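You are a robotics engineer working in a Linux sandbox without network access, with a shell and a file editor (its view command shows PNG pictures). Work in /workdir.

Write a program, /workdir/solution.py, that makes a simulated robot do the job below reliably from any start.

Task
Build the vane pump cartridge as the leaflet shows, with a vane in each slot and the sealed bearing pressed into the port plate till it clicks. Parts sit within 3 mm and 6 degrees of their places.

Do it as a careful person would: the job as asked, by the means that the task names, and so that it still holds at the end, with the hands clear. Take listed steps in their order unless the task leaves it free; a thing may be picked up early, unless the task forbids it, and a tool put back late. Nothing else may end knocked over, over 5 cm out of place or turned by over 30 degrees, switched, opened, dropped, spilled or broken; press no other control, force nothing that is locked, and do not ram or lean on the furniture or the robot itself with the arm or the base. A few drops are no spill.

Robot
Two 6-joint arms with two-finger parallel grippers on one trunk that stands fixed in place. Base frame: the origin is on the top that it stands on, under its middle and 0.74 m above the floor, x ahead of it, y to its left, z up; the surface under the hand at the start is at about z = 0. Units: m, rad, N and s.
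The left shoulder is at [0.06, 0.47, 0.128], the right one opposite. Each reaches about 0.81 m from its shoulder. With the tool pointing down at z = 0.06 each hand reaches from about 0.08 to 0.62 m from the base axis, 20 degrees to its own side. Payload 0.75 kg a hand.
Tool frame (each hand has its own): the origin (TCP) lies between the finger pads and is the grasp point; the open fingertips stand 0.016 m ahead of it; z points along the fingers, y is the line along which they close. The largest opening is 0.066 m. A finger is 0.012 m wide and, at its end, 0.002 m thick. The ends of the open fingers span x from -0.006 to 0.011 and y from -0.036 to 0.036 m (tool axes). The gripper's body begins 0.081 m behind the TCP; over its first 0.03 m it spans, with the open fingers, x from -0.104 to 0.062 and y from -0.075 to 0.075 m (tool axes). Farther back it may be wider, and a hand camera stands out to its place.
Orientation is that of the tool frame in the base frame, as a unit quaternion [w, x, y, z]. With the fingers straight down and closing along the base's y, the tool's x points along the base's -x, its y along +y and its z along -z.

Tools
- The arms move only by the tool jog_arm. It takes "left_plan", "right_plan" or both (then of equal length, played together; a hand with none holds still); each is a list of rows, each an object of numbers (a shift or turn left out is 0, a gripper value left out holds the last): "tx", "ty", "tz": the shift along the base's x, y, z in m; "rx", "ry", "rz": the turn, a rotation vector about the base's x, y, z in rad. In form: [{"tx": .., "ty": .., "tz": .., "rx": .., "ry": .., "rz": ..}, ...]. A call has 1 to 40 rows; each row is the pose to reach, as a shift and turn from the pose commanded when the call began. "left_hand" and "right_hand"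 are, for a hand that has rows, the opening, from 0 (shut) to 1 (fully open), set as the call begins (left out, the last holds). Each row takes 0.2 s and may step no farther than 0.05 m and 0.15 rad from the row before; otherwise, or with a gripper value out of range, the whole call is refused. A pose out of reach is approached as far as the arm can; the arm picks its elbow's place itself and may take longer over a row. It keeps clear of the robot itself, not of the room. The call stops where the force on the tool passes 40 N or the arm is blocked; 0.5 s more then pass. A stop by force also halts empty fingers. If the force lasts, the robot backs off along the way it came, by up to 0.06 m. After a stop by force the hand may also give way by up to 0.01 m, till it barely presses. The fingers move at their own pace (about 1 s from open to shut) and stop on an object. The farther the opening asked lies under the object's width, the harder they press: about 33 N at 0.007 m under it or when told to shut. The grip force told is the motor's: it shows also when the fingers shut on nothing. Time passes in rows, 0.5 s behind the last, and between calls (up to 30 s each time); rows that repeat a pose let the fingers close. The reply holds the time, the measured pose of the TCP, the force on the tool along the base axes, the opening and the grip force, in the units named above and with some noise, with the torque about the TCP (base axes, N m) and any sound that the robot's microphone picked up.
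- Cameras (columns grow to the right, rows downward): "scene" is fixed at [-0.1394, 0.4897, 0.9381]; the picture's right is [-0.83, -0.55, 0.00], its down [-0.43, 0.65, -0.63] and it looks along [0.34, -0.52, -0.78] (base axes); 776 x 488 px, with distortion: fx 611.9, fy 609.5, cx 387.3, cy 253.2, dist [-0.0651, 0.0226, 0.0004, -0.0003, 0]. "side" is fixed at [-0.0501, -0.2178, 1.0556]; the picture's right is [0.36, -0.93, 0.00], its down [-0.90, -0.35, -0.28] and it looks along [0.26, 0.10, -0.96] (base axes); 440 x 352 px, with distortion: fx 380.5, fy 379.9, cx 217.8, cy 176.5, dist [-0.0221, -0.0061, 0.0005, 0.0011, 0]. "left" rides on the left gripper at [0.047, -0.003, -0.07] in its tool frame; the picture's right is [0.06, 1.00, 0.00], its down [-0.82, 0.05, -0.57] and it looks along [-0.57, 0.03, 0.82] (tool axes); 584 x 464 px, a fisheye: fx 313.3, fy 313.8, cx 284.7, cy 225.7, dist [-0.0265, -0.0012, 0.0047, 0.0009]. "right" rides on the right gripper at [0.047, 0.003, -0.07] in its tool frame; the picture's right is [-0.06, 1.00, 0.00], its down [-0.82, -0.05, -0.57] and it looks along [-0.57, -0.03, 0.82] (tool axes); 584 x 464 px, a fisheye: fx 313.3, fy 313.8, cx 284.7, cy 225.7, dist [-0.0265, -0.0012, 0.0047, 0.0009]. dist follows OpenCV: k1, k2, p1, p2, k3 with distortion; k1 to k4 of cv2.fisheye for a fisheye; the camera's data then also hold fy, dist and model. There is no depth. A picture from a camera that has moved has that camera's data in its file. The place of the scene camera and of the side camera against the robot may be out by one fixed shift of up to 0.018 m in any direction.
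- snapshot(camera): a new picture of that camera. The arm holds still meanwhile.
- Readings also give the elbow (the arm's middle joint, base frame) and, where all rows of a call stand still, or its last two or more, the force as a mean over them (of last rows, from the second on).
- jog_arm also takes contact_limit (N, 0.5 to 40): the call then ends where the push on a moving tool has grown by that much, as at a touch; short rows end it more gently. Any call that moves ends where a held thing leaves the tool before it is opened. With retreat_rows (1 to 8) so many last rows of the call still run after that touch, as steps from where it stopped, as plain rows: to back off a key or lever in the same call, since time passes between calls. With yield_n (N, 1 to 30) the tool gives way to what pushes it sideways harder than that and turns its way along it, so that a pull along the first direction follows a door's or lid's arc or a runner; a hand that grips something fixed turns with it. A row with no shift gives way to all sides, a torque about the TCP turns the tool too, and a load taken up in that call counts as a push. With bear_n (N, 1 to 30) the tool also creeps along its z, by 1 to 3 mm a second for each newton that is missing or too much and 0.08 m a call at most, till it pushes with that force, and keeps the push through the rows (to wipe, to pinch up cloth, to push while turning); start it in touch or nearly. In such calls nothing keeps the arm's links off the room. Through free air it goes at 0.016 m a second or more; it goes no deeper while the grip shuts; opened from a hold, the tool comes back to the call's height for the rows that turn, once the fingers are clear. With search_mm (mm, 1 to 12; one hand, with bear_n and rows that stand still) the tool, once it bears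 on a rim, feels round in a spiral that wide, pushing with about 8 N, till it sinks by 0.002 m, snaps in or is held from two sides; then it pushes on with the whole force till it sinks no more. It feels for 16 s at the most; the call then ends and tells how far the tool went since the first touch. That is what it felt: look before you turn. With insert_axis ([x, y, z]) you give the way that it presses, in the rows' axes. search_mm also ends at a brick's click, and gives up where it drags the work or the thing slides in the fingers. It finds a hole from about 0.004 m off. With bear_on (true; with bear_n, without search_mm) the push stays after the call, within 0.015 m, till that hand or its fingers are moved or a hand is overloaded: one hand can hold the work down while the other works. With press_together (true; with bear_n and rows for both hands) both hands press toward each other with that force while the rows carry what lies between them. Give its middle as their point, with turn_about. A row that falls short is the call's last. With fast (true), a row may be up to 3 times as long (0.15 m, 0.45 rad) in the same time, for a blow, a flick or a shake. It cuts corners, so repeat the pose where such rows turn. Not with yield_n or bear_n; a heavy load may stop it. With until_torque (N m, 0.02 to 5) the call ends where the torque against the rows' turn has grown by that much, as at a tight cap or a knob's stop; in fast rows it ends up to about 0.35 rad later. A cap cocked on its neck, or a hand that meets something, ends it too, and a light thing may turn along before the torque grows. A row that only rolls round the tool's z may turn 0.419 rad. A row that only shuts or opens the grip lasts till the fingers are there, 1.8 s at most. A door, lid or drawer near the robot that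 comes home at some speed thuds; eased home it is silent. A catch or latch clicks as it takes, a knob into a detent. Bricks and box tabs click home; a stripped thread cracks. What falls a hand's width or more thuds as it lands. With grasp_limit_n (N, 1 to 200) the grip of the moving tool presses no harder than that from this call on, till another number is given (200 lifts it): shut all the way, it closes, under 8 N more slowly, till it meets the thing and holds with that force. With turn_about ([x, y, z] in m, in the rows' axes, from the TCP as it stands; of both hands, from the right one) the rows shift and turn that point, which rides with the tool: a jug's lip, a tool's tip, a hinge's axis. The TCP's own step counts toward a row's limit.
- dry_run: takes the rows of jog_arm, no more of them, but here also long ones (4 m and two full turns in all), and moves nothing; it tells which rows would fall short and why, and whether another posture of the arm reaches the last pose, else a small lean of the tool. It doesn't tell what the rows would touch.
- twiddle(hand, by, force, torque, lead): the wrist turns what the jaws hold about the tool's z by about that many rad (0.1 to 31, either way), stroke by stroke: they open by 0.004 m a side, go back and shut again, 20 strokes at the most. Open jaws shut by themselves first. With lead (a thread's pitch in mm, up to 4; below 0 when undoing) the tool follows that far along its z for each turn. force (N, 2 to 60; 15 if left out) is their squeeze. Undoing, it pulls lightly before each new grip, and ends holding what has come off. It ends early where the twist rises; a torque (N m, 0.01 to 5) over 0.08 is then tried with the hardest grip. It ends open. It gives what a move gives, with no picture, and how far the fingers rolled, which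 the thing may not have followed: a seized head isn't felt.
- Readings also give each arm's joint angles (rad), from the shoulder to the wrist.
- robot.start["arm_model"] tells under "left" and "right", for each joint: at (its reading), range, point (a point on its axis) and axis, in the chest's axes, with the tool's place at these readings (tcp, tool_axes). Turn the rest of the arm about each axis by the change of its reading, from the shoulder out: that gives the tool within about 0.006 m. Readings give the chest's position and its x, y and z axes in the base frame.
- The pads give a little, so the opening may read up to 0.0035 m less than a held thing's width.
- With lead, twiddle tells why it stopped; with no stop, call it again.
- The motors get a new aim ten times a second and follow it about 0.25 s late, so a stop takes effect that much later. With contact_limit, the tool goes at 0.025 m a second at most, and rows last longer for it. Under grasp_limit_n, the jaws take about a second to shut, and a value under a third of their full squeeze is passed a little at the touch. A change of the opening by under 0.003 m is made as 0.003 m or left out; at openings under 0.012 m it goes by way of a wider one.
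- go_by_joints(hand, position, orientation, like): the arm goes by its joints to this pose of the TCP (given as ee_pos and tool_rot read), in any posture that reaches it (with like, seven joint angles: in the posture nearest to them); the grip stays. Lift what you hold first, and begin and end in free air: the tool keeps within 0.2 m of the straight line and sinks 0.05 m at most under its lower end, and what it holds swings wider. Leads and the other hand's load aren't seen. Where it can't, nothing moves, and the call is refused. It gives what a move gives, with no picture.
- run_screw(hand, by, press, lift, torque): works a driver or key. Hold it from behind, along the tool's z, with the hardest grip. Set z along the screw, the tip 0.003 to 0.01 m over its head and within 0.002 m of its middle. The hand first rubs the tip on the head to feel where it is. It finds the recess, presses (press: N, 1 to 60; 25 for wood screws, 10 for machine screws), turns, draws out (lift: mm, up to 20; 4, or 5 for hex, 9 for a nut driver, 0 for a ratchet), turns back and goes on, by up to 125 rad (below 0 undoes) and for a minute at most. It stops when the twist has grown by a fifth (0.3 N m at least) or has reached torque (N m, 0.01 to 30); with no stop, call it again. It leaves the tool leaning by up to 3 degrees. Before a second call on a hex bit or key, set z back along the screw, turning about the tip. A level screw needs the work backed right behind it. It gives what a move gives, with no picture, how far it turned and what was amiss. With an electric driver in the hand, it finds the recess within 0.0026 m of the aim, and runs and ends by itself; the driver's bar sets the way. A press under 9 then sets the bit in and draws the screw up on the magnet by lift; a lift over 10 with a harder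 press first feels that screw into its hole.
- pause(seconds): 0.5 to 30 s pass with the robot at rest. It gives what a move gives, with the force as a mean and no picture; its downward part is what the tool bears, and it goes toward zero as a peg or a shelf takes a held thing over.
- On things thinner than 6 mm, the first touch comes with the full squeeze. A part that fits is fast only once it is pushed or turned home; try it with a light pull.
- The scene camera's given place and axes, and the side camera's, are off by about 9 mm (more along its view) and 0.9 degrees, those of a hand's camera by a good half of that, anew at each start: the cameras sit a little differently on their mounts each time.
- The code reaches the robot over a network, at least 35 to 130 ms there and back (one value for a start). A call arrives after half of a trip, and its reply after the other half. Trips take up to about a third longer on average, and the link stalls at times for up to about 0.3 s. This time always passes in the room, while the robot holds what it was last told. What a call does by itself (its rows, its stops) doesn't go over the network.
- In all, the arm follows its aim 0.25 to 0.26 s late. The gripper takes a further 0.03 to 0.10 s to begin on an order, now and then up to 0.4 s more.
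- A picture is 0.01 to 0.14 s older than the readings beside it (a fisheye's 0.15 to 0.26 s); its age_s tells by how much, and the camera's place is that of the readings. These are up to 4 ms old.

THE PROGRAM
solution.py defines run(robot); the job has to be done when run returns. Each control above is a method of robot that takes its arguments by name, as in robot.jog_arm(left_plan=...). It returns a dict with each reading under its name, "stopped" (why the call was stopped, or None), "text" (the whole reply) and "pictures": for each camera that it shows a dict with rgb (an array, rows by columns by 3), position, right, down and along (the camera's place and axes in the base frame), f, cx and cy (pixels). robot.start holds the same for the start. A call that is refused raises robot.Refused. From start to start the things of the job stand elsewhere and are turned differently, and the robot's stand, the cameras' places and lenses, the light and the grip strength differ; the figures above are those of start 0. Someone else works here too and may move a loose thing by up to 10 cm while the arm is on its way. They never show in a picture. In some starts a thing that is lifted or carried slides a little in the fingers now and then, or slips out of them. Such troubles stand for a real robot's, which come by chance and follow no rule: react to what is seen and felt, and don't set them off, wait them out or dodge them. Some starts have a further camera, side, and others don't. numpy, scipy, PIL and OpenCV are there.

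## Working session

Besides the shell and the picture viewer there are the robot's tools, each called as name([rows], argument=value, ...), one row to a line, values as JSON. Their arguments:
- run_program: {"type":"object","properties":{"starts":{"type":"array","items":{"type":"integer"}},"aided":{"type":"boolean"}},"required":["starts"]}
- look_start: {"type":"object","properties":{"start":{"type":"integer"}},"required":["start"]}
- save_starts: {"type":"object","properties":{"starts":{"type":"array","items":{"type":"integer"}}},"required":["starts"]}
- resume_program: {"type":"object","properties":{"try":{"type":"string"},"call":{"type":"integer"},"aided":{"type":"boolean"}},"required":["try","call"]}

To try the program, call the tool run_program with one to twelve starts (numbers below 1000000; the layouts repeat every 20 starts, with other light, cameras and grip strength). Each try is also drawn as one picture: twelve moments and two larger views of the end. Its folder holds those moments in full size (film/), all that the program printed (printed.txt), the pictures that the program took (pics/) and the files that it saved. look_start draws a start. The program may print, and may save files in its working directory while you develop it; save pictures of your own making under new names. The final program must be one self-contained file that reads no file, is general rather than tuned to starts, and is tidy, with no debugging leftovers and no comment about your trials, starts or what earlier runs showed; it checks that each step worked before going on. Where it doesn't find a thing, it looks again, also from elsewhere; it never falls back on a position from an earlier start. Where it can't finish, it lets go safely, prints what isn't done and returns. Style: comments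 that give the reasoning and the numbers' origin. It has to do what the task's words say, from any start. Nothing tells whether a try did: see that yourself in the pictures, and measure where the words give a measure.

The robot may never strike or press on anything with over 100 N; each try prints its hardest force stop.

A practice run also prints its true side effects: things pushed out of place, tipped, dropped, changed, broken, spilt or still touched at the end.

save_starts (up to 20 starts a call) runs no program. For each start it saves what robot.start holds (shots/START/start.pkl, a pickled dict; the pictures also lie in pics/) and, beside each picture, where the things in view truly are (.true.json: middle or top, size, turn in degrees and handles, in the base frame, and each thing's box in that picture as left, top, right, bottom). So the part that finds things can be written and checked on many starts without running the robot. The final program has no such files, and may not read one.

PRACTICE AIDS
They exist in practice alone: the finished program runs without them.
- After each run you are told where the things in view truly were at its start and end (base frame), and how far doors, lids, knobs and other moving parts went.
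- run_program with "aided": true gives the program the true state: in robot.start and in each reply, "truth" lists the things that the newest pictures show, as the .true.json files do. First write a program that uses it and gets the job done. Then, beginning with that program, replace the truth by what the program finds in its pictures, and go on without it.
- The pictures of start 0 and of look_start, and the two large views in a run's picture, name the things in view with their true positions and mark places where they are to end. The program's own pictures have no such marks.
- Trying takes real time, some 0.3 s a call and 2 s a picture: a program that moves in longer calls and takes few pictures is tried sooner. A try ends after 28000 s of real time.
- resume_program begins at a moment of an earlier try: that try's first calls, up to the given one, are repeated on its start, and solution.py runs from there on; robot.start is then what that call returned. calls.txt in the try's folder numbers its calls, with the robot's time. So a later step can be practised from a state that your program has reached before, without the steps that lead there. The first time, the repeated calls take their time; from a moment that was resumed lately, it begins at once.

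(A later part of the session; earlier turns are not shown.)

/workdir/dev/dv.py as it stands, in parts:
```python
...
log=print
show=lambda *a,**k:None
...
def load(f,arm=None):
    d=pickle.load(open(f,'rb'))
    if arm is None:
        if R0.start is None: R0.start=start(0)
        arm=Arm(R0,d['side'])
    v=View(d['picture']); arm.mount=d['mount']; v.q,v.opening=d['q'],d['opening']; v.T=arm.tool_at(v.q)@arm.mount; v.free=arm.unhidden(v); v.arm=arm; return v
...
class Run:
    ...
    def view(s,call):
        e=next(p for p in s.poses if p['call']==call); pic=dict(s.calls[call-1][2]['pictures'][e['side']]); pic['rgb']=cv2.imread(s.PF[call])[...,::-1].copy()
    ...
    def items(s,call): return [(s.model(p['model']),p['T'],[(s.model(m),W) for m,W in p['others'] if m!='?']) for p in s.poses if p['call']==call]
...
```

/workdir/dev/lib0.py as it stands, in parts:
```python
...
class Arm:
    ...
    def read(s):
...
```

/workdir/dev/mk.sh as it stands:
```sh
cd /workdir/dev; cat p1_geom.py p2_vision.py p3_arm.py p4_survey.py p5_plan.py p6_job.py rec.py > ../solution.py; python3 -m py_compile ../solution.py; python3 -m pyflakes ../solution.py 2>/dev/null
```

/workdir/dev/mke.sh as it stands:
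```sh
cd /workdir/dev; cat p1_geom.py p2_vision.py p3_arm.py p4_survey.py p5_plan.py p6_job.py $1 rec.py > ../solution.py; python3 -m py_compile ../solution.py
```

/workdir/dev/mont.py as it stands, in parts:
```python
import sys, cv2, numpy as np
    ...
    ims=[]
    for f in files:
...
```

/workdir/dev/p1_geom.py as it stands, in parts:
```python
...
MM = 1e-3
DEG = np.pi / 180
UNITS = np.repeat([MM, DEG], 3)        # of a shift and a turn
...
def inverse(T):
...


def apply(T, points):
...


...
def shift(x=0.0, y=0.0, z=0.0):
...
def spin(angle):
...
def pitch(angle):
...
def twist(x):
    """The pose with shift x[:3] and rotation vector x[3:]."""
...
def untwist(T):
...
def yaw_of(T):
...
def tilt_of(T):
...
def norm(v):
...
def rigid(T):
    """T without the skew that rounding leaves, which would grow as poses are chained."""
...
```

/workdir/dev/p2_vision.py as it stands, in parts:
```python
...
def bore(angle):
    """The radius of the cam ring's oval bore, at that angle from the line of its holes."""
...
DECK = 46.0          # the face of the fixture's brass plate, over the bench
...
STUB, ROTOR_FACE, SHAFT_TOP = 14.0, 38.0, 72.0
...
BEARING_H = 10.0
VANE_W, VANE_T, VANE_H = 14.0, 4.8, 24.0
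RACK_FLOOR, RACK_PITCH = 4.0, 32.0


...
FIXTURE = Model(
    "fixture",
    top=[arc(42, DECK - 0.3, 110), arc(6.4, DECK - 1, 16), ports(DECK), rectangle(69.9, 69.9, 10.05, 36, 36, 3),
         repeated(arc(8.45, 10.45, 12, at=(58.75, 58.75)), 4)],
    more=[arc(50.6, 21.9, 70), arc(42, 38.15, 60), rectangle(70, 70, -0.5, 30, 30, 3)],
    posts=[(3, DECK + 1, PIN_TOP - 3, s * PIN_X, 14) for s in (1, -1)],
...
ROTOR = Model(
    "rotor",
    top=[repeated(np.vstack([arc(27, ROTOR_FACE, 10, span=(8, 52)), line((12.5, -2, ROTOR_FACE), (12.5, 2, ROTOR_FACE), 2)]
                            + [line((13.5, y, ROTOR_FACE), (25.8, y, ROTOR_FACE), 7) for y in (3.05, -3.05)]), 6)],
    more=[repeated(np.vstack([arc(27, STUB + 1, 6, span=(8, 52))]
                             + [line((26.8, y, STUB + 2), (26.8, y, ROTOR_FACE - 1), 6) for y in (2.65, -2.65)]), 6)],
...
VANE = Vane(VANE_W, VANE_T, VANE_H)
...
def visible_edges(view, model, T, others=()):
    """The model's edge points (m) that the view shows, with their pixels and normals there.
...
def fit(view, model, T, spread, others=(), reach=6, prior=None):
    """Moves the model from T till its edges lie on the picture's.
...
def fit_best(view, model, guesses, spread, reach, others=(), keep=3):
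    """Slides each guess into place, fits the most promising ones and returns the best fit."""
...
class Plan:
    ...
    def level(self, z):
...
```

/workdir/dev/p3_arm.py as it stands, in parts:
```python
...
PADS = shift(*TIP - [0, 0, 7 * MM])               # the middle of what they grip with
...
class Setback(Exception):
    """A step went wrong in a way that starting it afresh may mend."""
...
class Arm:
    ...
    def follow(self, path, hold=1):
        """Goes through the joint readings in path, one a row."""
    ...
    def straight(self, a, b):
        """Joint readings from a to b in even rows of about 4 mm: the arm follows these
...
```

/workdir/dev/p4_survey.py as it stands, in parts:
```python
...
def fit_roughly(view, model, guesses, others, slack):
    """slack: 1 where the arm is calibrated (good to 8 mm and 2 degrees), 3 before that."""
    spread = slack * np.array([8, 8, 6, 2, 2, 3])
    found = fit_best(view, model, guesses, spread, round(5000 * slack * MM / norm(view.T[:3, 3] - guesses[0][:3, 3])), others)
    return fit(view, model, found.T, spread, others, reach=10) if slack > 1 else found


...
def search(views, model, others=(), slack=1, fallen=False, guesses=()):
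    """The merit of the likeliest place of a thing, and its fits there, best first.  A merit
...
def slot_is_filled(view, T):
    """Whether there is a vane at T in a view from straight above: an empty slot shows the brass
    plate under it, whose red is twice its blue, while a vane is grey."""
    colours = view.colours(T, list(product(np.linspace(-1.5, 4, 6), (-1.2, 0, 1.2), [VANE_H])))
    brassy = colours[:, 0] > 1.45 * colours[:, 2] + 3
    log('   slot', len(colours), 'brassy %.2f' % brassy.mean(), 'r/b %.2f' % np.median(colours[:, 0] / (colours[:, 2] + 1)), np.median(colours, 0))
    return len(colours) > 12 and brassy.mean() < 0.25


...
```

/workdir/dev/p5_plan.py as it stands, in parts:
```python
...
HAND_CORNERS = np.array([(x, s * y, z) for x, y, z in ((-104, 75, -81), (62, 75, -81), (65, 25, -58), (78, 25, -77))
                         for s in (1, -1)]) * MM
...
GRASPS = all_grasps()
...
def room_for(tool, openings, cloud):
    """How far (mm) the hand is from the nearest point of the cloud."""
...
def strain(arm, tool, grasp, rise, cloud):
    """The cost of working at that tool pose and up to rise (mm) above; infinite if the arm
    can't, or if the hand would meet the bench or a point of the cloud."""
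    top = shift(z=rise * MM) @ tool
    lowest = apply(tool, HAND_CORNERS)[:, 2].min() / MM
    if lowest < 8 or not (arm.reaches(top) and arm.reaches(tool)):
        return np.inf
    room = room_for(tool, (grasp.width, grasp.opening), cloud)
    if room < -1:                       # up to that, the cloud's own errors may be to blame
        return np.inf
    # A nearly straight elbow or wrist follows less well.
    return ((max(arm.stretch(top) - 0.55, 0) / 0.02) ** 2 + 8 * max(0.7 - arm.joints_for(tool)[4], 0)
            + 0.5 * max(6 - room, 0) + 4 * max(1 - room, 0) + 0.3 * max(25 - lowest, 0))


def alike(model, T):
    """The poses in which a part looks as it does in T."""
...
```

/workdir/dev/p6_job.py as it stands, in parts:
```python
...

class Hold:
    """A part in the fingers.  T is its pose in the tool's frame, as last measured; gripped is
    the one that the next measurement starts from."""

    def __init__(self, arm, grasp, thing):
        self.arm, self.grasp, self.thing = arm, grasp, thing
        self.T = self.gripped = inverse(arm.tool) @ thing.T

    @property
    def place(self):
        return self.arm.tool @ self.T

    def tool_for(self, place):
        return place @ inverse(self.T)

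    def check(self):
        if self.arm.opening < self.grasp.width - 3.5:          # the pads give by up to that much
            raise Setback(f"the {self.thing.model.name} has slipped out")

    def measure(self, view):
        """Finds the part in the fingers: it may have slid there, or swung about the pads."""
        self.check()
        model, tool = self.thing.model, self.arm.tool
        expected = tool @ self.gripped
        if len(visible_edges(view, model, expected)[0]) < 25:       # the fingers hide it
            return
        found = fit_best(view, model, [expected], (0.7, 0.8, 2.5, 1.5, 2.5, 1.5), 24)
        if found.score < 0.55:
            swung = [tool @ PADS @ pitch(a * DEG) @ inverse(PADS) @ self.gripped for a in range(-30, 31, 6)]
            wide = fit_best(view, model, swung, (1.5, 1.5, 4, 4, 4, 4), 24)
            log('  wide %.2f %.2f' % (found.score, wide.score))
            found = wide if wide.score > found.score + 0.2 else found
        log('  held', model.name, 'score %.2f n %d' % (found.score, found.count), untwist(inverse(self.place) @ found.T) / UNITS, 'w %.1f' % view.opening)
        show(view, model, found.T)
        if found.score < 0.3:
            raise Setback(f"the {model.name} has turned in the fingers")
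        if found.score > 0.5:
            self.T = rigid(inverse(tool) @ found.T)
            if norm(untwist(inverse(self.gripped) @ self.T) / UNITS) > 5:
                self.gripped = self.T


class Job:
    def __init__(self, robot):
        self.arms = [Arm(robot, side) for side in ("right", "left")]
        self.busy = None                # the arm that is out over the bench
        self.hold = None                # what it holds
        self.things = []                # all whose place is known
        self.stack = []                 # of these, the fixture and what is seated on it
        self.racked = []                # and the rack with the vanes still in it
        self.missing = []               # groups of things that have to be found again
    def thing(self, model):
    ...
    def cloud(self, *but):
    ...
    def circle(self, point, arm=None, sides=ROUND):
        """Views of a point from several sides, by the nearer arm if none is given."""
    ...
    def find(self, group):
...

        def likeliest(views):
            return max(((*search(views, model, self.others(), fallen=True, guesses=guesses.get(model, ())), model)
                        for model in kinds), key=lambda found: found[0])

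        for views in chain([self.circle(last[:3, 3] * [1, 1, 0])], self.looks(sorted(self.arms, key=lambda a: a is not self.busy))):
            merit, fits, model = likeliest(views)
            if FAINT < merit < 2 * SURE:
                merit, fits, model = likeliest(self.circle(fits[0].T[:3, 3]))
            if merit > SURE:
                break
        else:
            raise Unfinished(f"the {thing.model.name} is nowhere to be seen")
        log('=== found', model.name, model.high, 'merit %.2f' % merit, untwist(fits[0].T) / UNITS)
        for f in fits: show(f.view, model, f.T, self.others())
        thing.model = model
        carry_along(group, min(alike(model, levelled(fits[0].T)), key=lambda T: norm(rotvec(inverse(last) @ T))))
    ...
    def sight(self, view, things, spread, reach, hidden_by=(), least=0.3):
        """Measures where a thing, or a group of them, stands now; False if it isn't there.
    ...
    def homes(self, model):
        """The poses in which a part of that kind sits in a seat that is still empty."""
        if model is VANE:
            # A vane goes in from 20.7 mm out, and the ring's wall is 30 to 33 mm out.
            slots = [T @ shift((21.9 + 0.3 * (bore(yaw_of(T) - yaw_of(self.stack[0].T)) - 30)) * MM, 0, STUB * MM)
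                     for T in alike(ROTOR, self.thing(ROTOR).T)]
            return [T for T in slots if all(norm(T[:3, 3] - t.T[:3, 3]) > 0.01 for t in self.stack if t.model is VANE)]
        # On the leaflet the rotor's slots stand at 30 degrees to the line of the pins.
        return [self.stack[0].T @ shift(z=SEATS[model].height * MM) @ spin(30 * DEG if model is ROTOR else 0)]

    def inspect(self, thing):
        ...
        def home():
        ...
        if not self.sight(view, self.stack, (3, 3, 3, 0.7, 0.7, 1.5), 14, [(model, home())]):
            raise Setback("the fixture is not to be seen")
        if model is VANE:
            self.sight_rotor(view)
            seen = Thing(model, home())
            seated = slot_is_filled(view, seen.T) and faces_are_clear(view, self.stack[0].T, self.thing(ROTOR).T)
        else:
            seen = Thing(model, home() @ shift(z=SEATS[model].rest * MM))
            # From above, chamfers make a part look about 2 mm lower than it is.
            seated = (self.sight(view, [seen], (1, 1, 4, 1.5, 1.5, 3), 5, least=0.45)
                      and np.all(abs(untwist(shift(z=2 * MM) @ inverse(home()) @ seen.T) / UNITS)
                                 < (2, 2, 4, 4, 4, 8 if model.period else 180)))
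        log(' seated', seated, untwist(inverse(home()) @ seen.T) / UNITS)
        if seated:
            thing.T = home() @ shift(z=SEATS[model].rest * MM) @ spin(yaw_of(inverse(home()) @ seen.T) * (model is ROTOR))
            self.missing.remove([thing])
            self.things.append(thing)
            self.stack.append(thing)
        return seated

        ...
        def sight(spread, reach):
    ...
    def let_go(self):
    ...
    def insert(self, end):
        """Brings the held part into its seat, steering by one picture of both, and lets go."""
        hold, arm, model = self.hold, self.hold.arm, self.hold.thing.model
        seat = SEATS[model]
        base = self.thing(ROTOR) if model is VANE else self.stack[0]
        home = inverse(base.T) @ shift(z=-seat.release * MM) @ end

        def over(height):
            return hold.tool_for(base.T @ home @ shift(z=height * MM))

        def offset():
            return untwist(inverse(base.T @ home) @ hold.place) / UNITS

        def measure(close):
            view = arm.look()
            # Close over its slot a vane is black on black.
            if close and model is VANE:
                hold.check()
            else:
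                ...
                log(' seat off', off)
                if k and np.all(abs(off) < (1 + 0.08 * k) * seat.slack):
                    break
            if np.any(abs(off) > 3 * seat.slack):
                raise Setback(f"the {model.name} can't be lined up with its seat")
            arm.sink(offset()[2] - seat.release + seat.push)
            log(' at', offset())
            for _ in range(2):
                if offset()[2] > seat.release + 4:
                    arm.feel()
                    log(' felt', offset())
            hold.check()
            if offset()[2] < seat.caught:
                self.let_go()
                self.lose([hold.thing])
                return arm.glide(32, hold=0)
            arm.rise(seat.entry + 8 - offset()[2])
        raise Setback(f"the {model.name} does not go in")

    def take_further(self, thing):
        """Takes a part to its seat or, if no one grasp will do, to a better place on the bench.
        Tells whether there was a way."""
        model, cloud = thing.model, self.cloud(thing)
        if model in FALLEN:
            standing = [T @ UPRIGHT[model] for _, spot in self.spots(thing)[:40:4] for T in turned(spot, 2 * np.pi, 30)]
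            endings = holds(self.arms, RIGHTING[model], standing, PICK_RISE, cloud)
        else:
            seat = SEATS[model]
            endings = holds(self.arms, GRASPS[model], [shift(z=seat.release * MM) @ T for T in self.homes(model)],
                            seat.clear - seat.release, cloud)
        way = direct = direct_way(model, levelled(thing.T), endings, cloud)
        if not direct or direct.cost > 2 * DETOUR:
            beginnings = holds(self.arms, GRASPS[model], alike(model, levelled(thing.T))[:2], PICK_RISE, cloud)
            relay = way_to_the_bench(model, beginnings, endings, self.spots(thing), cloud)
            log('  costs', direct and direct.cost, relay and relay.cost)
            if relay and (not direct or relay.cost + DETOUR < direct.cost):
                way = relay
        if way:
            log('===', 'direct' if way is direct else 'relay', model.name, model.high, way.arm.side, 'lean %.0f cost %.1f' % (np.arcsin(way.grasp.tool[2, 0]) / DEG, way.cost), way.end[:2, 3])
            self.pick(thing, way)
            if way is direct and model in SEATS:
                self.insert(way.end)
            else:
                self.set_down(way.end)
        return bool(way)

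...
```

View /tmp/a.png

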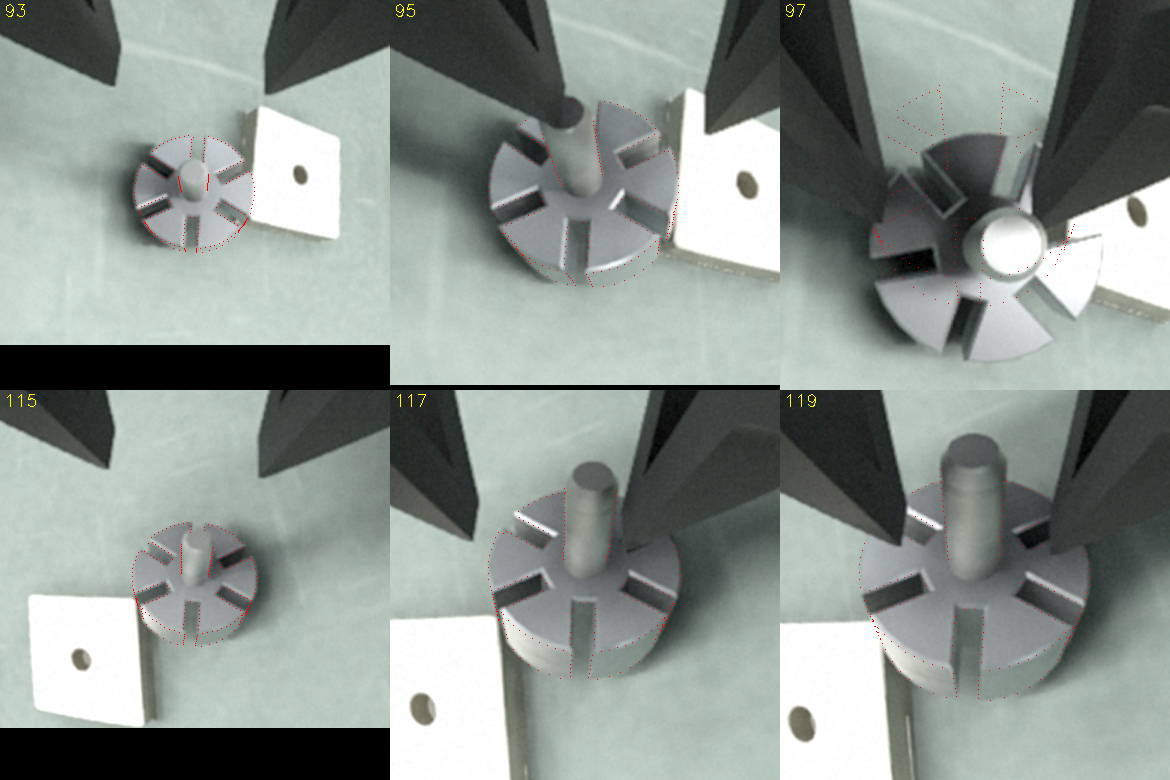

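```bash
cd /workdir/dev; python3 - <<'E'
import pickle
S=pickle.load(open('/workdir/runs/022_start33/shown.pkl','rb'))
print([n for n,s,u in S][:40])
E
python3 see.py 022_start33 53,55,57,108,110,112 3 70 3
```

```text
[55, 53, 57, 60, 62, 64, 66, 68, 72, 74, 74, 76, 76, 78, 78, 80, 80, 90, 90, 93, 95, 97, 112, 108, 110, 115, 117, 119, 123, 126, 126, 128, 128, 130, 130, 132, 132, 134, 134, 143]
```

View /tmp/a.png

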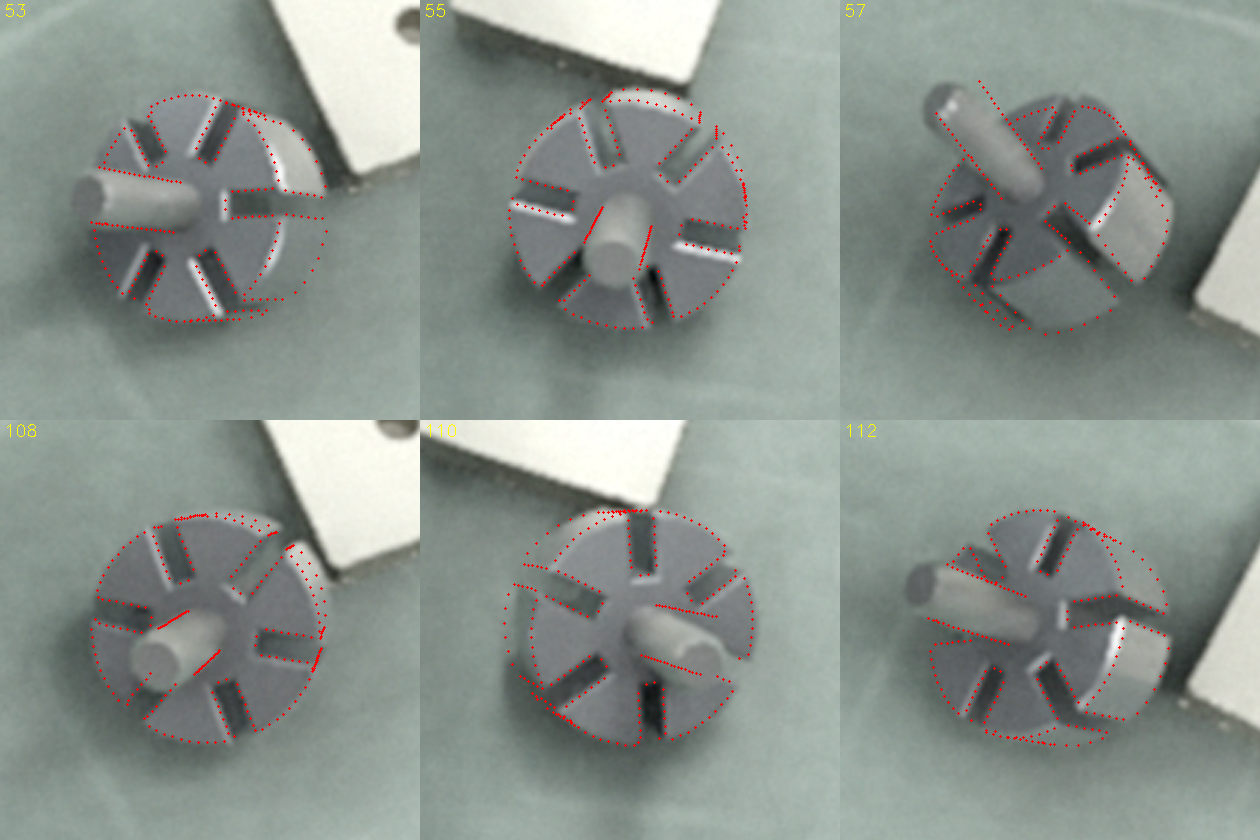

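```bash
cd /workdir/dev; cp -r /workdir/dev /workdir/dev_bak022 2>/dev/null; grep -c "slipped" ../runs/02[0-2]*/log.txt ../runs/019*/log.txt | grep -v ":0"; cat > t42.py <<'E'
from dv import *
import re,sys
# compare in-hand measurement variants on recorded pictures
rows=[]
for d in sorted(glob.glob('/workdir/runs/022_*'))+sorted(glob.glob('/workdir/runs/021_*'))[:3]:
    R=Run(d.split('/')[-1])
    for l in open(d+'/log.txt'):
        m=re.search(r'^\[(\d+)\]\s+held (.*) score (\S+) n (\d+) \[(.*)\]',l)
        if not m: continue
        c=int(m.group(1)); off=np.array(m.group(5).split(),float)
        if abs(off[:3]).max()<1.5 and abs(off[3:]).max()<3 and c%3: continue
        model,T,_=R.items(c)[0]; v=R.view(c)
        exp=T@inverse(twist(off*UNITS))
        f=fit_best(v,model,[shift(z=-k*MM)@exp for k in (0,4,8)],(0.7,0.8,2.5,1.5,2.5,1.5),8)
        diff=untwist(inverse(T)@f.T)/UNITS
        rows.append((model.name,float(m.group(3)),f.score,diff))
        if abs(diff[:3]).max()>1.2 or abs(f.score-float(m.group(3)))>.08: print(d[-11:],c,model.name,'old %s new %.2f'%(m.group(3),f.score),'off',off,'new off',untwist(inverse(exp)@f.T)/UNITS)
for k in {r[0] for r in rows}:
    w=[r for r in rows if r[0]==k]; print(k,len(w),np.mean([r[1] for r in w]),np.mean([r[2] for r in w]),np.percentile(abs(np.array([r[3] for r in w])),90,axis=0))
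E
time python3 t42.py
```

```text
022_start22 345 vane old 0.94 new 0.94 off [ 0.06 -0.05  0.2  -0.37  0.33 -0.03] new off [-0.32 -0.   -1.01  0.21 -1.02  0.13]
022_start24 87 rotor old 0.62 new 0.62 off [-0.2   0.03  1.18 -0.24  0.02  1.05] new off [-0.02  0.19 -1.96  0.94  1.24 -0.77]
022_start24 93 rotor old 0.88 new 0.89 off [-0.02  0.2  -0.02  0.38  0.06  0.14] new off [-0.11  0.36 -1.25  0.87  0.76 -0.06]
022_start24 343 vane old 0.93 new 0.91 off [ 3.13  0.07  0.96 -1.95 -8.32  0.85] new off [ 0.26  0.14 -3.78 -1.53  0.51  0.93]
022_start30 378 port plate old 0.70 new 0.71 off [ 0.    0.01 -0.01 -0.02 -0.03 -0.  ] new off [ 0.94  0.12 -1.4   0.27 -0.87 -0.01]
022_start33 74 cam ring old 0.63 new 0.80 off [ 0.12  0.88 -8.24  0.19  1.42 -0.69] new off [  1.34  -0.1  -10.92  -0.71  -1.68  -0.46]
022_start33 356 port plate old 0.69 new 0.66 off [-0.98 -0.15  1.5  -0.21  0.81 -0.08] new off [ 0.02 -0.03 -0.05  0.25 -0.02  0.03]
022_start34 247 vane old 0.80 new 0.76 off [ 0.36  4.78 -0.29 -1.5   0.63  1.62] new off [-0.51 -0.15 -1.39  0.06 -1.99  0.03]
022_start35 375 bearing old 0.92 new 0.38 off [ 0.49  4.14 -0.01 -1.61 -0.43 -0.  ] new off [ 0.9   2.77 -6.18 -1.98  0.6   0.  ]
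021_start21 107 rotor old 0.71 new 0.72 off [ 0.05 -0.19  1.9  -0.25 -0.63  0.03] new off [-0.44  0.09 -1.24  0.72  2.   -0.55]
021_start21 242 vane old 0.81 new 0.75 off [ 4.42  0.25 -8.42 -0.49 -9.16 -0.16] new off [-1.04 -0.25 -6.38  0.02 -0.34 -0.08]
021_start21 312 port plate old 0.76 new 0.52 off [-0.39 -0.55  0.79 -4.28  4.07  1.12] new off [-0.94 -1.25 -0.47 -1.89  0.51 -0.76]
021_start22 207 vane old 0.89 new 0.89 off [-0.06  0.25  0.01 -0.3   0.89  0.06] new off [-0.45  0.33 -1.96 -0.4  -0.52  0.09]
021_start22 242 vane old 0.68 new 0.00 off [  7.14   0.49  -1.69   4.39 -12.12  -0.67] new off [-0.66  0.14 -6.65 -0.02 -0.11  0.04]
021_start22 244 vane old 0.98 new 0.35 off [-14.89  -0.     2.65  -0.8   29.86  -2.25] new off [ 0.19 -0.75 -3.71  1.55  1.73 -0.33]
021_start22 284 vane old 0.94 new 0.96 off [ 0.93 -0.27  2.8   0.31 -1.05 -0.12] new off [ 0.97  0.29 -5.15 -0.16 -0.48  0.01]
021_start22 410 vane old 0.99 new 0.00 off [  4.26   0.67  -0.35   0.74 -13.74  -0.18] new off [ 0. -0. -0. -0. -0. -0.]
021_start22 412 vane old 0.71 new 0.38 off [11.12 -1.02 -9.19 -0.98 -8.63  0.69] new off [-0.04 -0.84 -0.03  0.34  0.28 -0.31]
021_start22 502 port plate old 0.65 new 0.54 off [-1.76  0.21 -0.7   0.77  4.29  0.5 ] new off [-2.27 -0.13 -0.34  1.2   4.09 -0.4 ]
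021_start22 524 port plate old 0.52 new 0.16 off [-7.79 -0.28  2.7  -1.24 27.49  0.68] new off [-1.2   1.56 -5.22  0.4   0.7  -0.54]
021_start22 526 port plate old 0.65 new 0.50 off [-0.13  0.09  0.61  0.38  6.25 -0.05] new off [-0.22  0.1   0.04  0.45  0.46  0.39]
021_start22 578 port plate old 0.72 new 0.62 off [-1.47 -1.48  0.65 -4.13  4.47 -2.75] new off [-1.69 -1.67  0.89 -2.42  3.55 -2.13]
021_start24 96 rotor old 0.78 new 0.79 off [-0.04  0.11  0.05  0.12  0.05  0.09] new off [-0.1  -0.03 -1.22  0.25  0.63 -0.24]
021_start24 233 vane old 0.84 new 0.00 off [  5.27   1.06  -1.29   1.64 -16.86  -1.2 ] new off [-0.85  0.34 -6.77  0.03  0.17  0.15]
021_start24 235 vane old 0.62 new 0.30 off [-2.2   0.91  1.46 -0.59  9.05 -0.52] new off [-0.39  0.84 -1.28 -0.72 -1.42  0.28]
rotor 23 0.7378260869565217 0.7339126754670972 [0.22 0.28 1.27 0.86 0.99 0.38]
vane 71 0.9422535211267604 0.888226622562474 [2.22 0.13 1.99 0.51 8.82 0.35]
cam ring 23 0.7473913043478262 0.771917791061026 [0.75 0.57 0.3  0.74 1.13 0.95]
port plate 49 0.7510204081632654 0.7324602603595044 [0.46 0.12 0.6  0.32 0.83 1.07]
bearing 22 0.9045454545454544 0.8719704111913686 [0.25 0.11 0.28 0.4  0.36 0.01]
real	0m14.950s
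user	0m14.235s
sys	0m0.690s
```

```bash
cd /workdir/dev; python3 - <<'E'
import re
s=open('p6_job.py').read()
old=s[s.index("class Hold:"):s.index("class Job:")]
new='''class Hold:
    """A part in the fingers.  T is its pose in the tool's frame, as last measured; gripped is
    the one that the next measurement starts from."""

    def __init__(self, arm, grasp, thing):
        self.arm, self.grasp, self.thing = arm, grasp, thing
        self.T = self.gripped = shift(y=-self.off_centre(thing.T)) @ inverse(arm.tool) @ thing.T

    def off_centre(self, place):
        """How far a part at that place is from midway between the fingers, where they bring it."""
        return (inverse(self.arm.tool) @ place @ self.grasp.tool)[1, 3]

    @property
    def place(self):
        return self.arm.tool @ self.T

    def tool_for(self, place):
        return place @ inverse(self.T)

    def check(self):
        if self.arm.opening < self.grasp.width - 3.5:          # the pads give by up to that much
            raise Setback(f"the {self.thing.model.name} has slipped out")

    def measure(self, view):
        """Finds the part in the fingers: it may have slid down there, or swung about the pads."""
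        self.check()
        model, tool = self.thing.model, self.arm.tool
        expected = tool @ self.gripped
        if len(visible_edges(view, model, expected)[0]) < 25:       # the fingers hide it
            return

        def worth(f):
            """A move has to fit better than none, and can't be one through a finger."""
            return f.score * (abs(self.off_centre(f.T)) < 0.003) - 8 * norm((f.T - expected)[:3, 3])

        found = max((fit_best(view, model, [shift(z=-slid * MM) @ expected], (0.7, 0.8, 2.5, 1.5, 2.5, 1.5), reach)
                     for slid, reach in ((0, 5), (0, 24), (5, 10), (10, 10))), key=worth)
        if worth(found) < 0.55:
            swung = [tool @ PADS @ pitch(a * DEG) @ inverse(PADS) @ self.gripped for a in range(-30, 31, 6)]
            wide = fit_best(view, model, swung, (1.5, 1.5, 4, 4, 4, 4), 24)
            log('  wide %.2f %.2f' % (found.score, wide.score))
            found = wide if worth(wide) > worth(found) + 0.1 else found
        log('  held', model.name, 'score %.2f n %d' % (found.score, found.count), untwist(inverse(self.place) @ found.T) / UNITS, 'w %.1f y %.1f' % (view.opening, self.off_centre(found.T) / MM))
        show(view, model, found.T)
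        if found.score < 0.3:
            raise Setback(f"the {model.name} has turned in the fingers")
        if found.score > 0.5:
            self.T = rigid(inverse(tool) @ found.T)
            if norm(untwist(inverse(self.gripped) @ self.T) / UNITS) > 5:
                self.gripped = self.T


'''
s=s.replace(old,new)
s=s.replace("if offset()[2] > seat.release + 4:","if offset()[2] > seat.release + 5:")
s=s.replace("""            # From above, chamfers make a part look about 2 mm lower than it is.
            seated = (self.sight(view, [seen], (1, 1, 4, 1.5, 1.5, 3), 5, least=0.45)
                      and np.all(abs(untwist(shift(z=2 * MM) @ inverse(home()) @ seen.T) / UNITS)
                                 < (2, 2, 4, 4, 4, 8 if model.period else 180)))""","""            # From above, chamfers make a part look up to 3 mm lower than it is.
            seated = (self.sight(view, [seen], (1, 1, 4, 1.5, 1.5, 3), 5, least=0.45)
                      and np.all(abs(untwist(shift(z=2 * MM) @ inverse(home()) @ seen.T) / UNITS)
                                 < (3, 3, 4.6, 4, 4, 8 if model.period else 180)))""")
s=s.replace("""                merit, fits, model = likeliest(self.circle(fits[0].T[:3, 3]))""","""                merit, fits, model = likeliest(self.circle(fits[0].T[:3, 3]) + [fits[0].view])""")
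open('p6_job.py','w').write(s)
s=open('p5_plan.py').read()
s=s.replace("""    can't, or if the hand would meet the bench or a point of the cloud.\"\"\"
    top = shift(z=rise * MM) @ tool
    lowest = apply(tool, HAND_CORNERS)[:, 2].min() / MM
    if lowest < 8 or not""","""    can't, or if the hand would meet the bench or a point of the cloud.  As the hand comes
    straight down, its closing line has to be about level.\"\"\"
    top = shift(z=rise * MM) @ tool
    lowest = apply(tool, HAND_CORNERS)[:, 2].min() / MM
    if lowest < 8 or abs(tool[2, 1]) > 0.16 or not""")
open('p5_plan.py','w').write(s)
s=open('p4_survey.py').read()
s=s.replace("""    spread = slack * np.array([8, 8, 6, 2, 2, 3])
    found = fit_best(view, model, guesses, spread, round(5000 * slack * MM / norm(view.T[:3, 3] - guesses[0][:3, 3])), others)
    return fit(view, model, found.T, spread, others, reach=10) if slack > 1 else found""","""    tipped = tilt_of(guesses[0]) > 15 * DEG             # which way, the search tells only roughly
    spread = slack * np.array([8, 8, 6, 2 + 3 * tipped, 2 + 3 * tipped, 3])
    found = fit_best(view, model, guesses, spread, round(5000 * slack * MM / norm(view.T[:3, 3] - guesses[0][:3, 3])), others)
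    return fit(view, model, found.T, spread, others, reach=10 if slack > 1 else 6) if slack > 1 or tipped else found""")
open('p4_survey.py','w').write(s)
E
cat > t43.py <<'E'
from dv import *
R=Run('022_start33')
for calls in ((53,55,57),(108,110,112)):
    views=[R.view(c) for c in calls]; model,T,others=R.items(calls[0])[0]
    t=time.time(); m,f=search(views,ROTOR,others); print(m,time.time()-t)
E
python3 t43.py
```

```text
    rotor merit -0.05 [288.35 341.68   0.  ] [287.52 336.55  -6.76] ['0.58', '0.34', '0.23']
    rotor merit -0.52 [303.35 305.68   0.  ] [307.54 317.11  -2.05] ['0.26', '0.22', '0.20']
    rotor merit -0.76 [266.79 370.     0.  ] [276.47 367.11   1.15] ['0.19', '0.14', '0.11']
    rotor merit 0.85 [277.85 323.68   2.8 ] [287.46 320.52   2.56] ['0.70', '0.69', '0.67']
    rotor merit 0.54 [304.85 331.18   2.8 ] [288.73 320.24   2.23] ['0.69', '0.58', '0.47']
    rotor merit -0.15 [302.79 352.     2.8 ] [299.94 343.99 -10.66] ['0.38', '0.35', '0.31']
0.8508615789322079 5.532927989959717
    rotor merit -0.08 [276.86 335.47   0.  ] [281.11 331.91 -12.96] ['0.46', '0.39', '0.27']
    rotor merit -0.40 [276.86 126.97   0.  ] [278.52 133.16 -13.47] ['0.22', '0.18']
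    rotor merit -0.59 [296.01 306.47   0.  ] [305.72 317.28   6.94] ['0.24', '0.22', '0.14']
    rotor merit -0.40 [258.86 326.47   2.8 ] [272.38 323.81   2.29] ['0.35', '0.23', '0.22']
    rotor merit 0.83 [293.36 326.47   2.8 ] [286.99 318.83   2.75] ['0.71', '0.66', '0.66']
    rotor merit -0.11 [293.01 346.97   2.8 ] [288.33 334.02   5.16] ['0.42', '0.40', '0.27']
0.8342583467108418 5.485395908355713
```

```bash
cd /workdir/dev; cat > t44.py <<'E'
from dv import *
cloud=np.vstack([apply(shift(z=DECK*MM-STUB*MM)@spin(30*DEG),ROTOR.cloud)]); pins=FIXTURE.cloud
for ang in (30,90):
  for r in (22.3,20):
    T=spin(ang*DEG)@shift(r*MM,0,(DECK+13)*MM)
    print(ang,r,[(round(np.arcsin(g.tool[2,0])/DEG),round(room_for(T@g.tool,(g.width,g.opening),cloud[cloud[:,2]>.075]),1),round(room_for(T@g.tool,(g.width,g.opening),pins),1)) for g in GRASPS[VANE]])
E
python3 t44.py; grep -h "=== direct vane" ../runs/022*/log.txt | grep -o "lean -\?[0-9]*" | sort | uniq -c; grep -h "felt" ../runs/022*/log.txt | wc -l; grep -h -B12 "felt" ../runs/022*/log.txt | grep "seat off\|felt\| at " | cut -c1-120 | head -70
```

```text
30 22.3 [(-35, np.float64(7.9), np.float64(0.8)), (-30, np.float64(8.7), np.float64(1.1)), (-25, np.float64(9.5), np.float64(1.4)), (-20, np.float64(10.2), np.float64(1.6)), (-15, np.float64(8.1), np.float64(1.8)), (-10, np.float64(5.8), np.float64(1.9)), (-5, np.float64(3.2), np.float64(2.1)), (0, np.float64(2.7), np.float64(2.2)), (5, np.float64(0.5), np.float64(2.7)), (10, np.float64(0.2), np.float64(3.2)), (15, np.float64(-0.4), np.float64(3.6)), (20, np.float64(-0.6), np.float64(4.0))]
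30 20 [(-35, np.float64(6.6), np.float64(0.6)), (-30, np.float64(6.3), np.float64(1.2)), (-25, np.float64(7.1), np.float64(1.7)), (-20, np.float64(7.7), np.float64(2.2)), (-15, np.float64(5.7), np.float64(2.5)), (-10, np.float64(3.3), np.float64(2.6)), (-5, np.float64(2.8), np.float64(2.8)), (0, np.float64(0.4), np.float64(3.0)), (5, np.float64(0.1), np.float64(3.5)), (10, np.float64(-0.5), np.float64(4.0)), (15, np.float64(-0.8), np.float64(4.2)), (20, np.float64(-1.0), np.float64(4.4))]
90 22.3 [(-35, np.float64(7.7), np.float64(20.2)), (-30, np.float64(8.5), np.float64(20.3)), (-25, np.float64(9.3), np.float64(20.6)), (-20, np.float64(9.9), np.float64(21.5)), (-15, np.float64(7.8), np.float64(22.3)), (-10, np.float64(5.5), np.float64(22.1)), (-5, np.float64(3.7), np.float64(21.1)), (0, np.float64(1.8), np.float64(20.1)), (5, np.float64(1.1), np.float64(19.4)), (10, np.float64(-0.4), np.float64(18.7)), (15, np.float64(-0.5), np.float64(17.9)), (20, np.float64(-0.5), np.float64(17.2))]
90 20 [(-35, np.float64(6.3), np.float64(19.6)), (-30, np.float64(6.1), np.float64(20.9)), (-25, np.float64(6.8), np.float64(20.8)), (-20, np.float64(7.5), np.float64(21.5)), (-15, np.float64(5.4), np.float64(22.3)), (-10, np.float64(3.9), np.float64(21.9)), (-5, np.float64(2.1), np.float64(21.0)), (0, np.float64(0.9), np.float64(20.1)), (5, np.float64(-0.1), np.float64(19.5)), (10, np.float64(-0.4), np.float64(18.8)), (15, np.float64(-0.7), np.float64(18.2)), (20, np.float64(-0.9), np.float64(17.5))]
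     17 lean -10
     13 lean -15
      8 lean -20
      3 lean -25
      2 lean -30
      1 lean -35
      4 lean -5
14
[60]  seat off [-0.42  0.86 -0.43 -0.25 -0.35  0.24]
[62]  seat off [-0.14 -0.56  0.31  0.21  0.08  0.31]
[65]  at [-1.97 -0.17 30.48 -0.48 -0.11 -0.04]
[67]  felt [-1.32  0.02 18.86  0.1   0.26  0.22]
[69]  felt [-0.91  0.16  2.    0.23  0.23  0.42]
[195]  seat off [-0.84  0.37 -0.19  0.3  -0.15 -0.24]
[197]  seat off [ 0.12  0.42 -0.23  0.04  0.01 -0.51]
[199]  at [-1.25  0.8  26.18  0.3   0.81 -0.59]
[201]  felt [-0.97  0.73 13.02  1.44  2.34 -0.73]
[345]  seat off [ 0.91  0.06 -0.21 -0.2  -0.18 -0.73]
[347]  seat off [ 0.27  0.52 -0.05 -0.1  -0.23  1.05]
[349]  at [ 0.77  0.14 27.44 -0.2  -0.37  0.94]
[351]  felt [ 3.33  0.26 12.28 -0.26 -0.23  0.67]
[376]  seat off [ 1.42 -1.69 -0.82 -0.23 -0.07  0.72]
[378]  seat off [-0.66 -0.15 -0.62 -0.2  -0.16  0.14]
[383]  at [ 0.2  -0.13  6.88  0.03 -0.42  0.2 ]
[385]  felt [-0.54 -1.19  0.36 -0.04 -1.49  0.41]
[70]  seat off [ 0.09  2.03  0.21 -0.01  0.05  0.26]
[72]  seat off [ 0.88  0.53  0.74 -0.03 -0.26  0.03]
[75]  at [-2.68 -1.   29.66 -0.47 -0.05  0.04]
[77]  felt [-1.21 -0.49 -0.1   0.74 -0.32  0.01]
[60]  seat off [ 1.55  0.53 -4.94  0.49 -0.29  0.47]
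[62]  seat off [-0.46  0.03 -1.37 -0.16  0.37 -0.27]
[66]  at [-0.58 -0.62 16.44 -0.61  0.63  0.82]
[68]  felt [-0.11 -0.31  0.2   2.38  1.19  0.48]
[320]  seat off [-1.08 -0.95 -1.31 -0.07  0.14 -0.31]
[322]  seat off [ 0.06 -0.17  0.14  0.06  0.05 -0.  ]
[327]  at [-1.37  0.13  4.16  0.03 -0.6  -0.23]
[329]  felt [-1.4   0.33  4.22  0.44  0.2  -0.49]
[331]  felt [-2.03  0.26  4.09  0.45 -0.63  2.01]
[367]  seat off [-1.82  0.38  0.53  0.16 -0.15 -0.15]
[369]  seat off [-0.16  0.27 -0.19  0.11 -0.3  -0.01]
[374]  at [-1.38  0.1   9.84 -0.3  -0.1   0.09]
[376]  felt [-0.08 -0.27  2.87 -0.89 -0.64 -0.03]
[249]  seat off [-1.54 -0.14  1.05 -0.35  0.03  0.88]
[251]  seat off [ 0.56 -0.56 -1.77 -0.02 -0.11  0.93]
[253]  at [ 0.17 -0.64 25.3  -0.84 -0.03  0.93]
[255]  felt [-1.26  6.2  10.68 -0.96  0.31  1.29]
[360]  seat off [ 0.98 -0.38 -0.57  0.16  0.2  -0.54]
[362]  seat off [ 0.62 -0.11 -0.03 -0.15 -0.33 -0.11]
[364]  at [ 0.07  0.52 16.73  0.11 -0.56  0.5 ]
[366]  felt [-0.01 -0.47  5.39  0.18 -0.28  0.1 ]
[348]  seat off [-1.8  -0.51 -2.52  0.3   0.47 -0.16]
[350]  seat off [ 0.74  0.71  0.24  0.18 -0.2   0.03]
[355]  at [-1.48 -0.52  4.23 -0.11 -0.31 -0.55]
[357]  felt [-1.24 -0.3   4.84 -1.53 -0.02 -1.05]
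[359]  felt [-2.48  0.24  4.61 -0.97 -0.5  -3.31]
```

```bash
cd /workdir/dev; python3 - <<'E'
s=open('p6_job.py').read()
s=s.replace("""            # A vane goes in from 20.7 mm out, and the ring's wall is 30 to 33 mm out.
            slots = [T @ shift((21.9 + 0.3 * (bore(yaw_of(T) - yaw_of(self.stack[0].T)) - 30)) * MM, 0, STUB * MM)
                     for T in alike(ROTOR, self.thing(ROTOR).T)]
""","""            slots = [T @ shift(VANE_R * MM, 0, STUB * MM) for T in alike(ROTOR, self.thing(ROTOR).T)]
""")
s=s.replace("""        home = inverse(base.T) @ shift(z=-seat.release * MM) @ end

""","""        home = inverse(base.T) @ shift(z=-seat.release * MM) @ end
        if model is VANE:
            # It goes in further out, clear of the slot's end and of the ring's wall 30 to 33 mm out.
            home = home @ shift((1.7 + 0.3 * (bore(yaw_of(inverse(self.stack[0].T) @ end)) - 30)) * MM)

""")
s=s.replace("""            if offset()[2] < seat.caught:
                self.let_go()""","""            if offset()[2] < seat.caught:
                if model is VANE:
                    self.tuck_in()
                self.let_go()""")
s=s.replace("""    def take_further(self, thing):""","""    def tuck_in(self):
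        \"\"\"Slides the held vane in against the end of its slot, where the leaflet shows it.\"\"\"
        arm = self.hold.arm
        out = (self.hold.place - self.thing(ROTOR).T)[:2, 3]
        inwards = shift(*out * ((VANE_R - 1) * MM / norm(out) - 1))         # the last millimetre is the push
        before = self.hold.place
        arm.follow(arm.straight(arm.target, inwards @ arm.target))
        log(' tuck r %.1f ->' % (norm(out) / MM), untwist(inverse(before) @ self.hold.place) / UNITS)

    def take_further(self, thing):""")
open('p6_job.py','w').write(s)
s=open('p2_vision.py').read()
s=s.replace("""VANE_W, VANE_T, VANE_H = 14.0, 4.8, 24.0
""","""VANE_W, VANE_T, VANE_H = 14.0, 4.8, 24.0
VANE_R = 20.2        # a seated vane's middle, from the rotor's axis
""")
open('p2_vision.py','w').write(s)
s=open('p4_survey.py').read()
s=s.replace("np.linspace(-1.5, 4, 6)","np.linspace(0, 5.5, 6)")
open('p4_survey.py','w').write(s)
E
rm -f resume.txt; sh mk.sh
```

```text
(no output)
```

run_program(starts=[36,37,38,42], aided=true)

```text
start 36: the program ran to its end; ended at 854 s after 368 calls; force stops 0; side effects: none; picture: runs/023_start36/film.png
truly, at the start (base frame, m): cam ring middle [0.15, 0.052, 0.012], turned -90.0 degrees; slotted rotor middle [0.442, 0.298, 0.036], turned 55.0 degrees; carbon vane middle [0.291, -0.001, 0.016], turned -17.0 degrees; carbon vane middle [0.282, -0.032, 0.016], turned -17.0 degrees; carbon vane middle [0.273, -0.062, 0.016], turned -17.0 degrees; carbon vane middle [0.263, -0.093, 0.016], turned -17.0 degrees; carbon vane middle [0.254, -0.124, 0.016], turned -17.0 degrees; carbon vane middle [0.245, -0.154, 0.016], turned -17.0 degrees; port plate middle [0.41, -0.117, 0.01], turned 8.0 degrees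; sealed bearing middle [0.442, 0.015, 0.005], turned -137.0 degrees; vane rack middle [0.268, -0.078, 0.006], turned -107.0 degrees; leaflet middle [0.626, 0.023, 0.133], turned -88.0 degrees; rotor block middle [0.32, 0.435, 0.008], turned -90.0 degrees
truly, at the end (base frame, m): cam ring middle [0.285, 0.15, 0.058], turned 90.0 degrees; slotted rotor middle [0.285, 0.15, 0.068], turned 30.0 degrees; carbon vane middle [0.267, 0.16, 0.058], turned -30.0 degrees; port plate middle [0.285, 0.15, 0.08], turned -90.0 degrees; sealed bearing middle [0.285, 0.15, 0.09], turned 70.0 degrees; rotor block middle [0.32, 0.435, 0.008], turned -90.0 degrees
Setback: the cam ring is not where it was
Setback: the fingers have missed the port plate
Done: all parts are seen in their seats, and the bearing has clicked home.

start 37: the program ran to its end; ended at 896 s after 400 calls; force stops 0; side effects: none; picture: runs/023_start37/film.png
truly, at the start (base frame, m): cam ring middle [0.327, 0.306, 0.012], turned 73.0 degrees; slotted rotor middle [0.162, 0.104, 0.036], turned -32.0 degrees; carbon vane middle [0.346, -0.029, 0.016], turned -20.0 degrees; carbon vane middle [0.335, -0.059, 0.016], turned -20.0 degrees; carbon vane middle [0.324, -0.089, 0.016], turned -20.0 degrees; carbon vane middle [0.313, -0.119, 0.016], turned -20.0 degrees; carbon vane middle [0.302, -0.149, 0.016], turned -20.0 degrees; carbon vane middle [0.291, -0.179, 0.016], turned -20.0 degrees; port plate middle [0.447, 0.313, 0.01], turned 100.0 degrees; sealed bearing middle [0.119, 0.033, 0.005], turned -22.0 degrees; vane rack middle [0.318, -0.104, 0.006], turned -110.0 degrees; rotor block middle [0.32, 0.435, 0.008], turned -90.0 degrees; leaflet middle [0.631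, 0.269, 0.133], turned -95.0 degrees
truly, at the end (base frame, m): cam ring middle [0.285, 0.15, 0.058], turned 90.0 degrees; slotted rotor middle [0.285, 0.15, 0.068], turned 150.0 degrees; port plate middle [0.285, 0.15, 0.08], turned -90.0 degrees; sealed bearing middle [0.285, 0.15, 0.09], turned 30.0 degrees; rotor block middle [0.32, 0.435, 0.008], turned -90.0 degrees; leaflet middle [0.631, 0.269, 0.133], turned -95.0 degrees
Done: all parts are seen in their seats, and the bearing has clicked home.

start 38: the program ran to its end; ended at 802 s after 375 calls; force stops 0; side effects: none; picture: runs/023_start38/film.png
truly, at the start (base frame, m): cam ring middle [0.44, 0.198, 0.012], turned 39.0 degrees; slotted rotor middle [0.136, 0.137, 0.036], turned 123.0 degrees; carbon vane middle [0.159, -0.005, 0.016], turned 25.0 degrees; carbon vane middle [0.173, -0.034, 0.016], turned 25.0 degrees; carbon vane middle [0.186, -0.063, 0.016], turned 25.0 degrees; carbon vane middle [0.2, -0.092, 0.016], turned 25.0 degrees; carbon vane middle [0.213, -0.121, 0.016], turned 25.0 degrees; carbon vane middle [0.226, -0.15, 0.016], turned 25.0 degrees; port plate middle [0.423, -0.022, 0.01], turned -23.0 degrees; sealed bearing middle [0.146, 0.065, 0.005], turned -82.0 degrees; vane rack middle [0.193, -0.078, 0.006], turned -65.0 degrees; rotor block middle [0.32, 0.435, 0.008], turned -90.0 degrees; leaflet middle [0.639, 0.13, 0.133], turned -97.0 degrees
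truly, at the end (base frame, m): cam ring middle [0.285, 0.15, 0.058], turned -90.0 degrees; slotted rotor middle [0.285, 0.15, 0.068], turned 148.0 degrees; carbon vane middle [0.267, 0.14, 0.058], turned 28.0 degrees; carbon vane middle [0.303, 0.159, 0.058], turned -152.0 degrees; carbon vane middle [0.302, 0.14, 0.058], turned -31.0 degrees; carbon vane middle [0.286, 0.17, 0.058], turned 88.0 degrees; carbon vane middle [0.268, 0.161, 0.058], turned -32.0 degrees; carbon vane middle [0.285, 0.13, 0.058], turned -92.0 degrees; port plate middle [0.285, 0.15, 0.08], turned -90.0 degrees; sealed bearing middle [0.285, 0.15, 0.09], turned -96.0 degrees; rotor block middle [0.32, 0.435, 0.008], turned -90.0 degrees
Done: all parts are seen in their seats, and the bearing has clicked home.

start 42: the program ran to its end; ended at 1238 s after 492 calls; force stops 0; side effects: none; picture: runs/023_start42/film.png
truly, at the start (base frame, m): cam ring middle [0.446, 0.18, 0.012], turned 104.0 degrees; slotted rotor middle [0.348, 0.325, 0.033], turned 54.0 degrees; carbon vane middle [0.242, -0.094, 0.016], turned 8.0 degrees; carbon vane middle [0.246, -0.126, 0.016], turned 8.0 degrees; carbon vane middle [0.25, -0.158, 0.016], turned 8.0 degrees; carbon vane middle [0.255, -0.189, 0.016], turned 8.0 degrees; carbon vane middle [0.259, -0.221, 0.016], turned 8.0 degrees; carbon vane middle [0.263, -0.253, 0.016], turned 8.0 degrees; port plate middle [0.262, 0.212, 0.01], turned 97.0 degrees; sealed bearing middle [0.141, 0.066, 0.005], turned -15.0 degrees; vane rack middle [0.253, -0.173, 0.006], turned -82.0 degrees; rotor block middle [0.271, 0.324, 0.008], turned -93.0 degrees; leaflet middle [0.627, 0.139, 0.133], turned -92.0 degrees
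truly, at the end (base frame, m): cam ring middle [0.285, 0.05, 0.058], turned 90.0 degrees; slotted rotor middle [0.285, 0.05, 0.068], turned 91.0 degrees; port plate middle [0.285, 0.05, 0.08], turned 90.0 degrees; sealed bearing middle [0.285, 0.05, 0.09], turned -14.0 degrees; rotor block middle [0.271, 0.324, 0.008], turned -93.0 degrees; vane rack middle [0.251, -0.177, 0.006], turned -83.0 degrees
Setback: the bearing is not where it was
Done: all parts are seen in their seats, and the bearing has clicked home.
```

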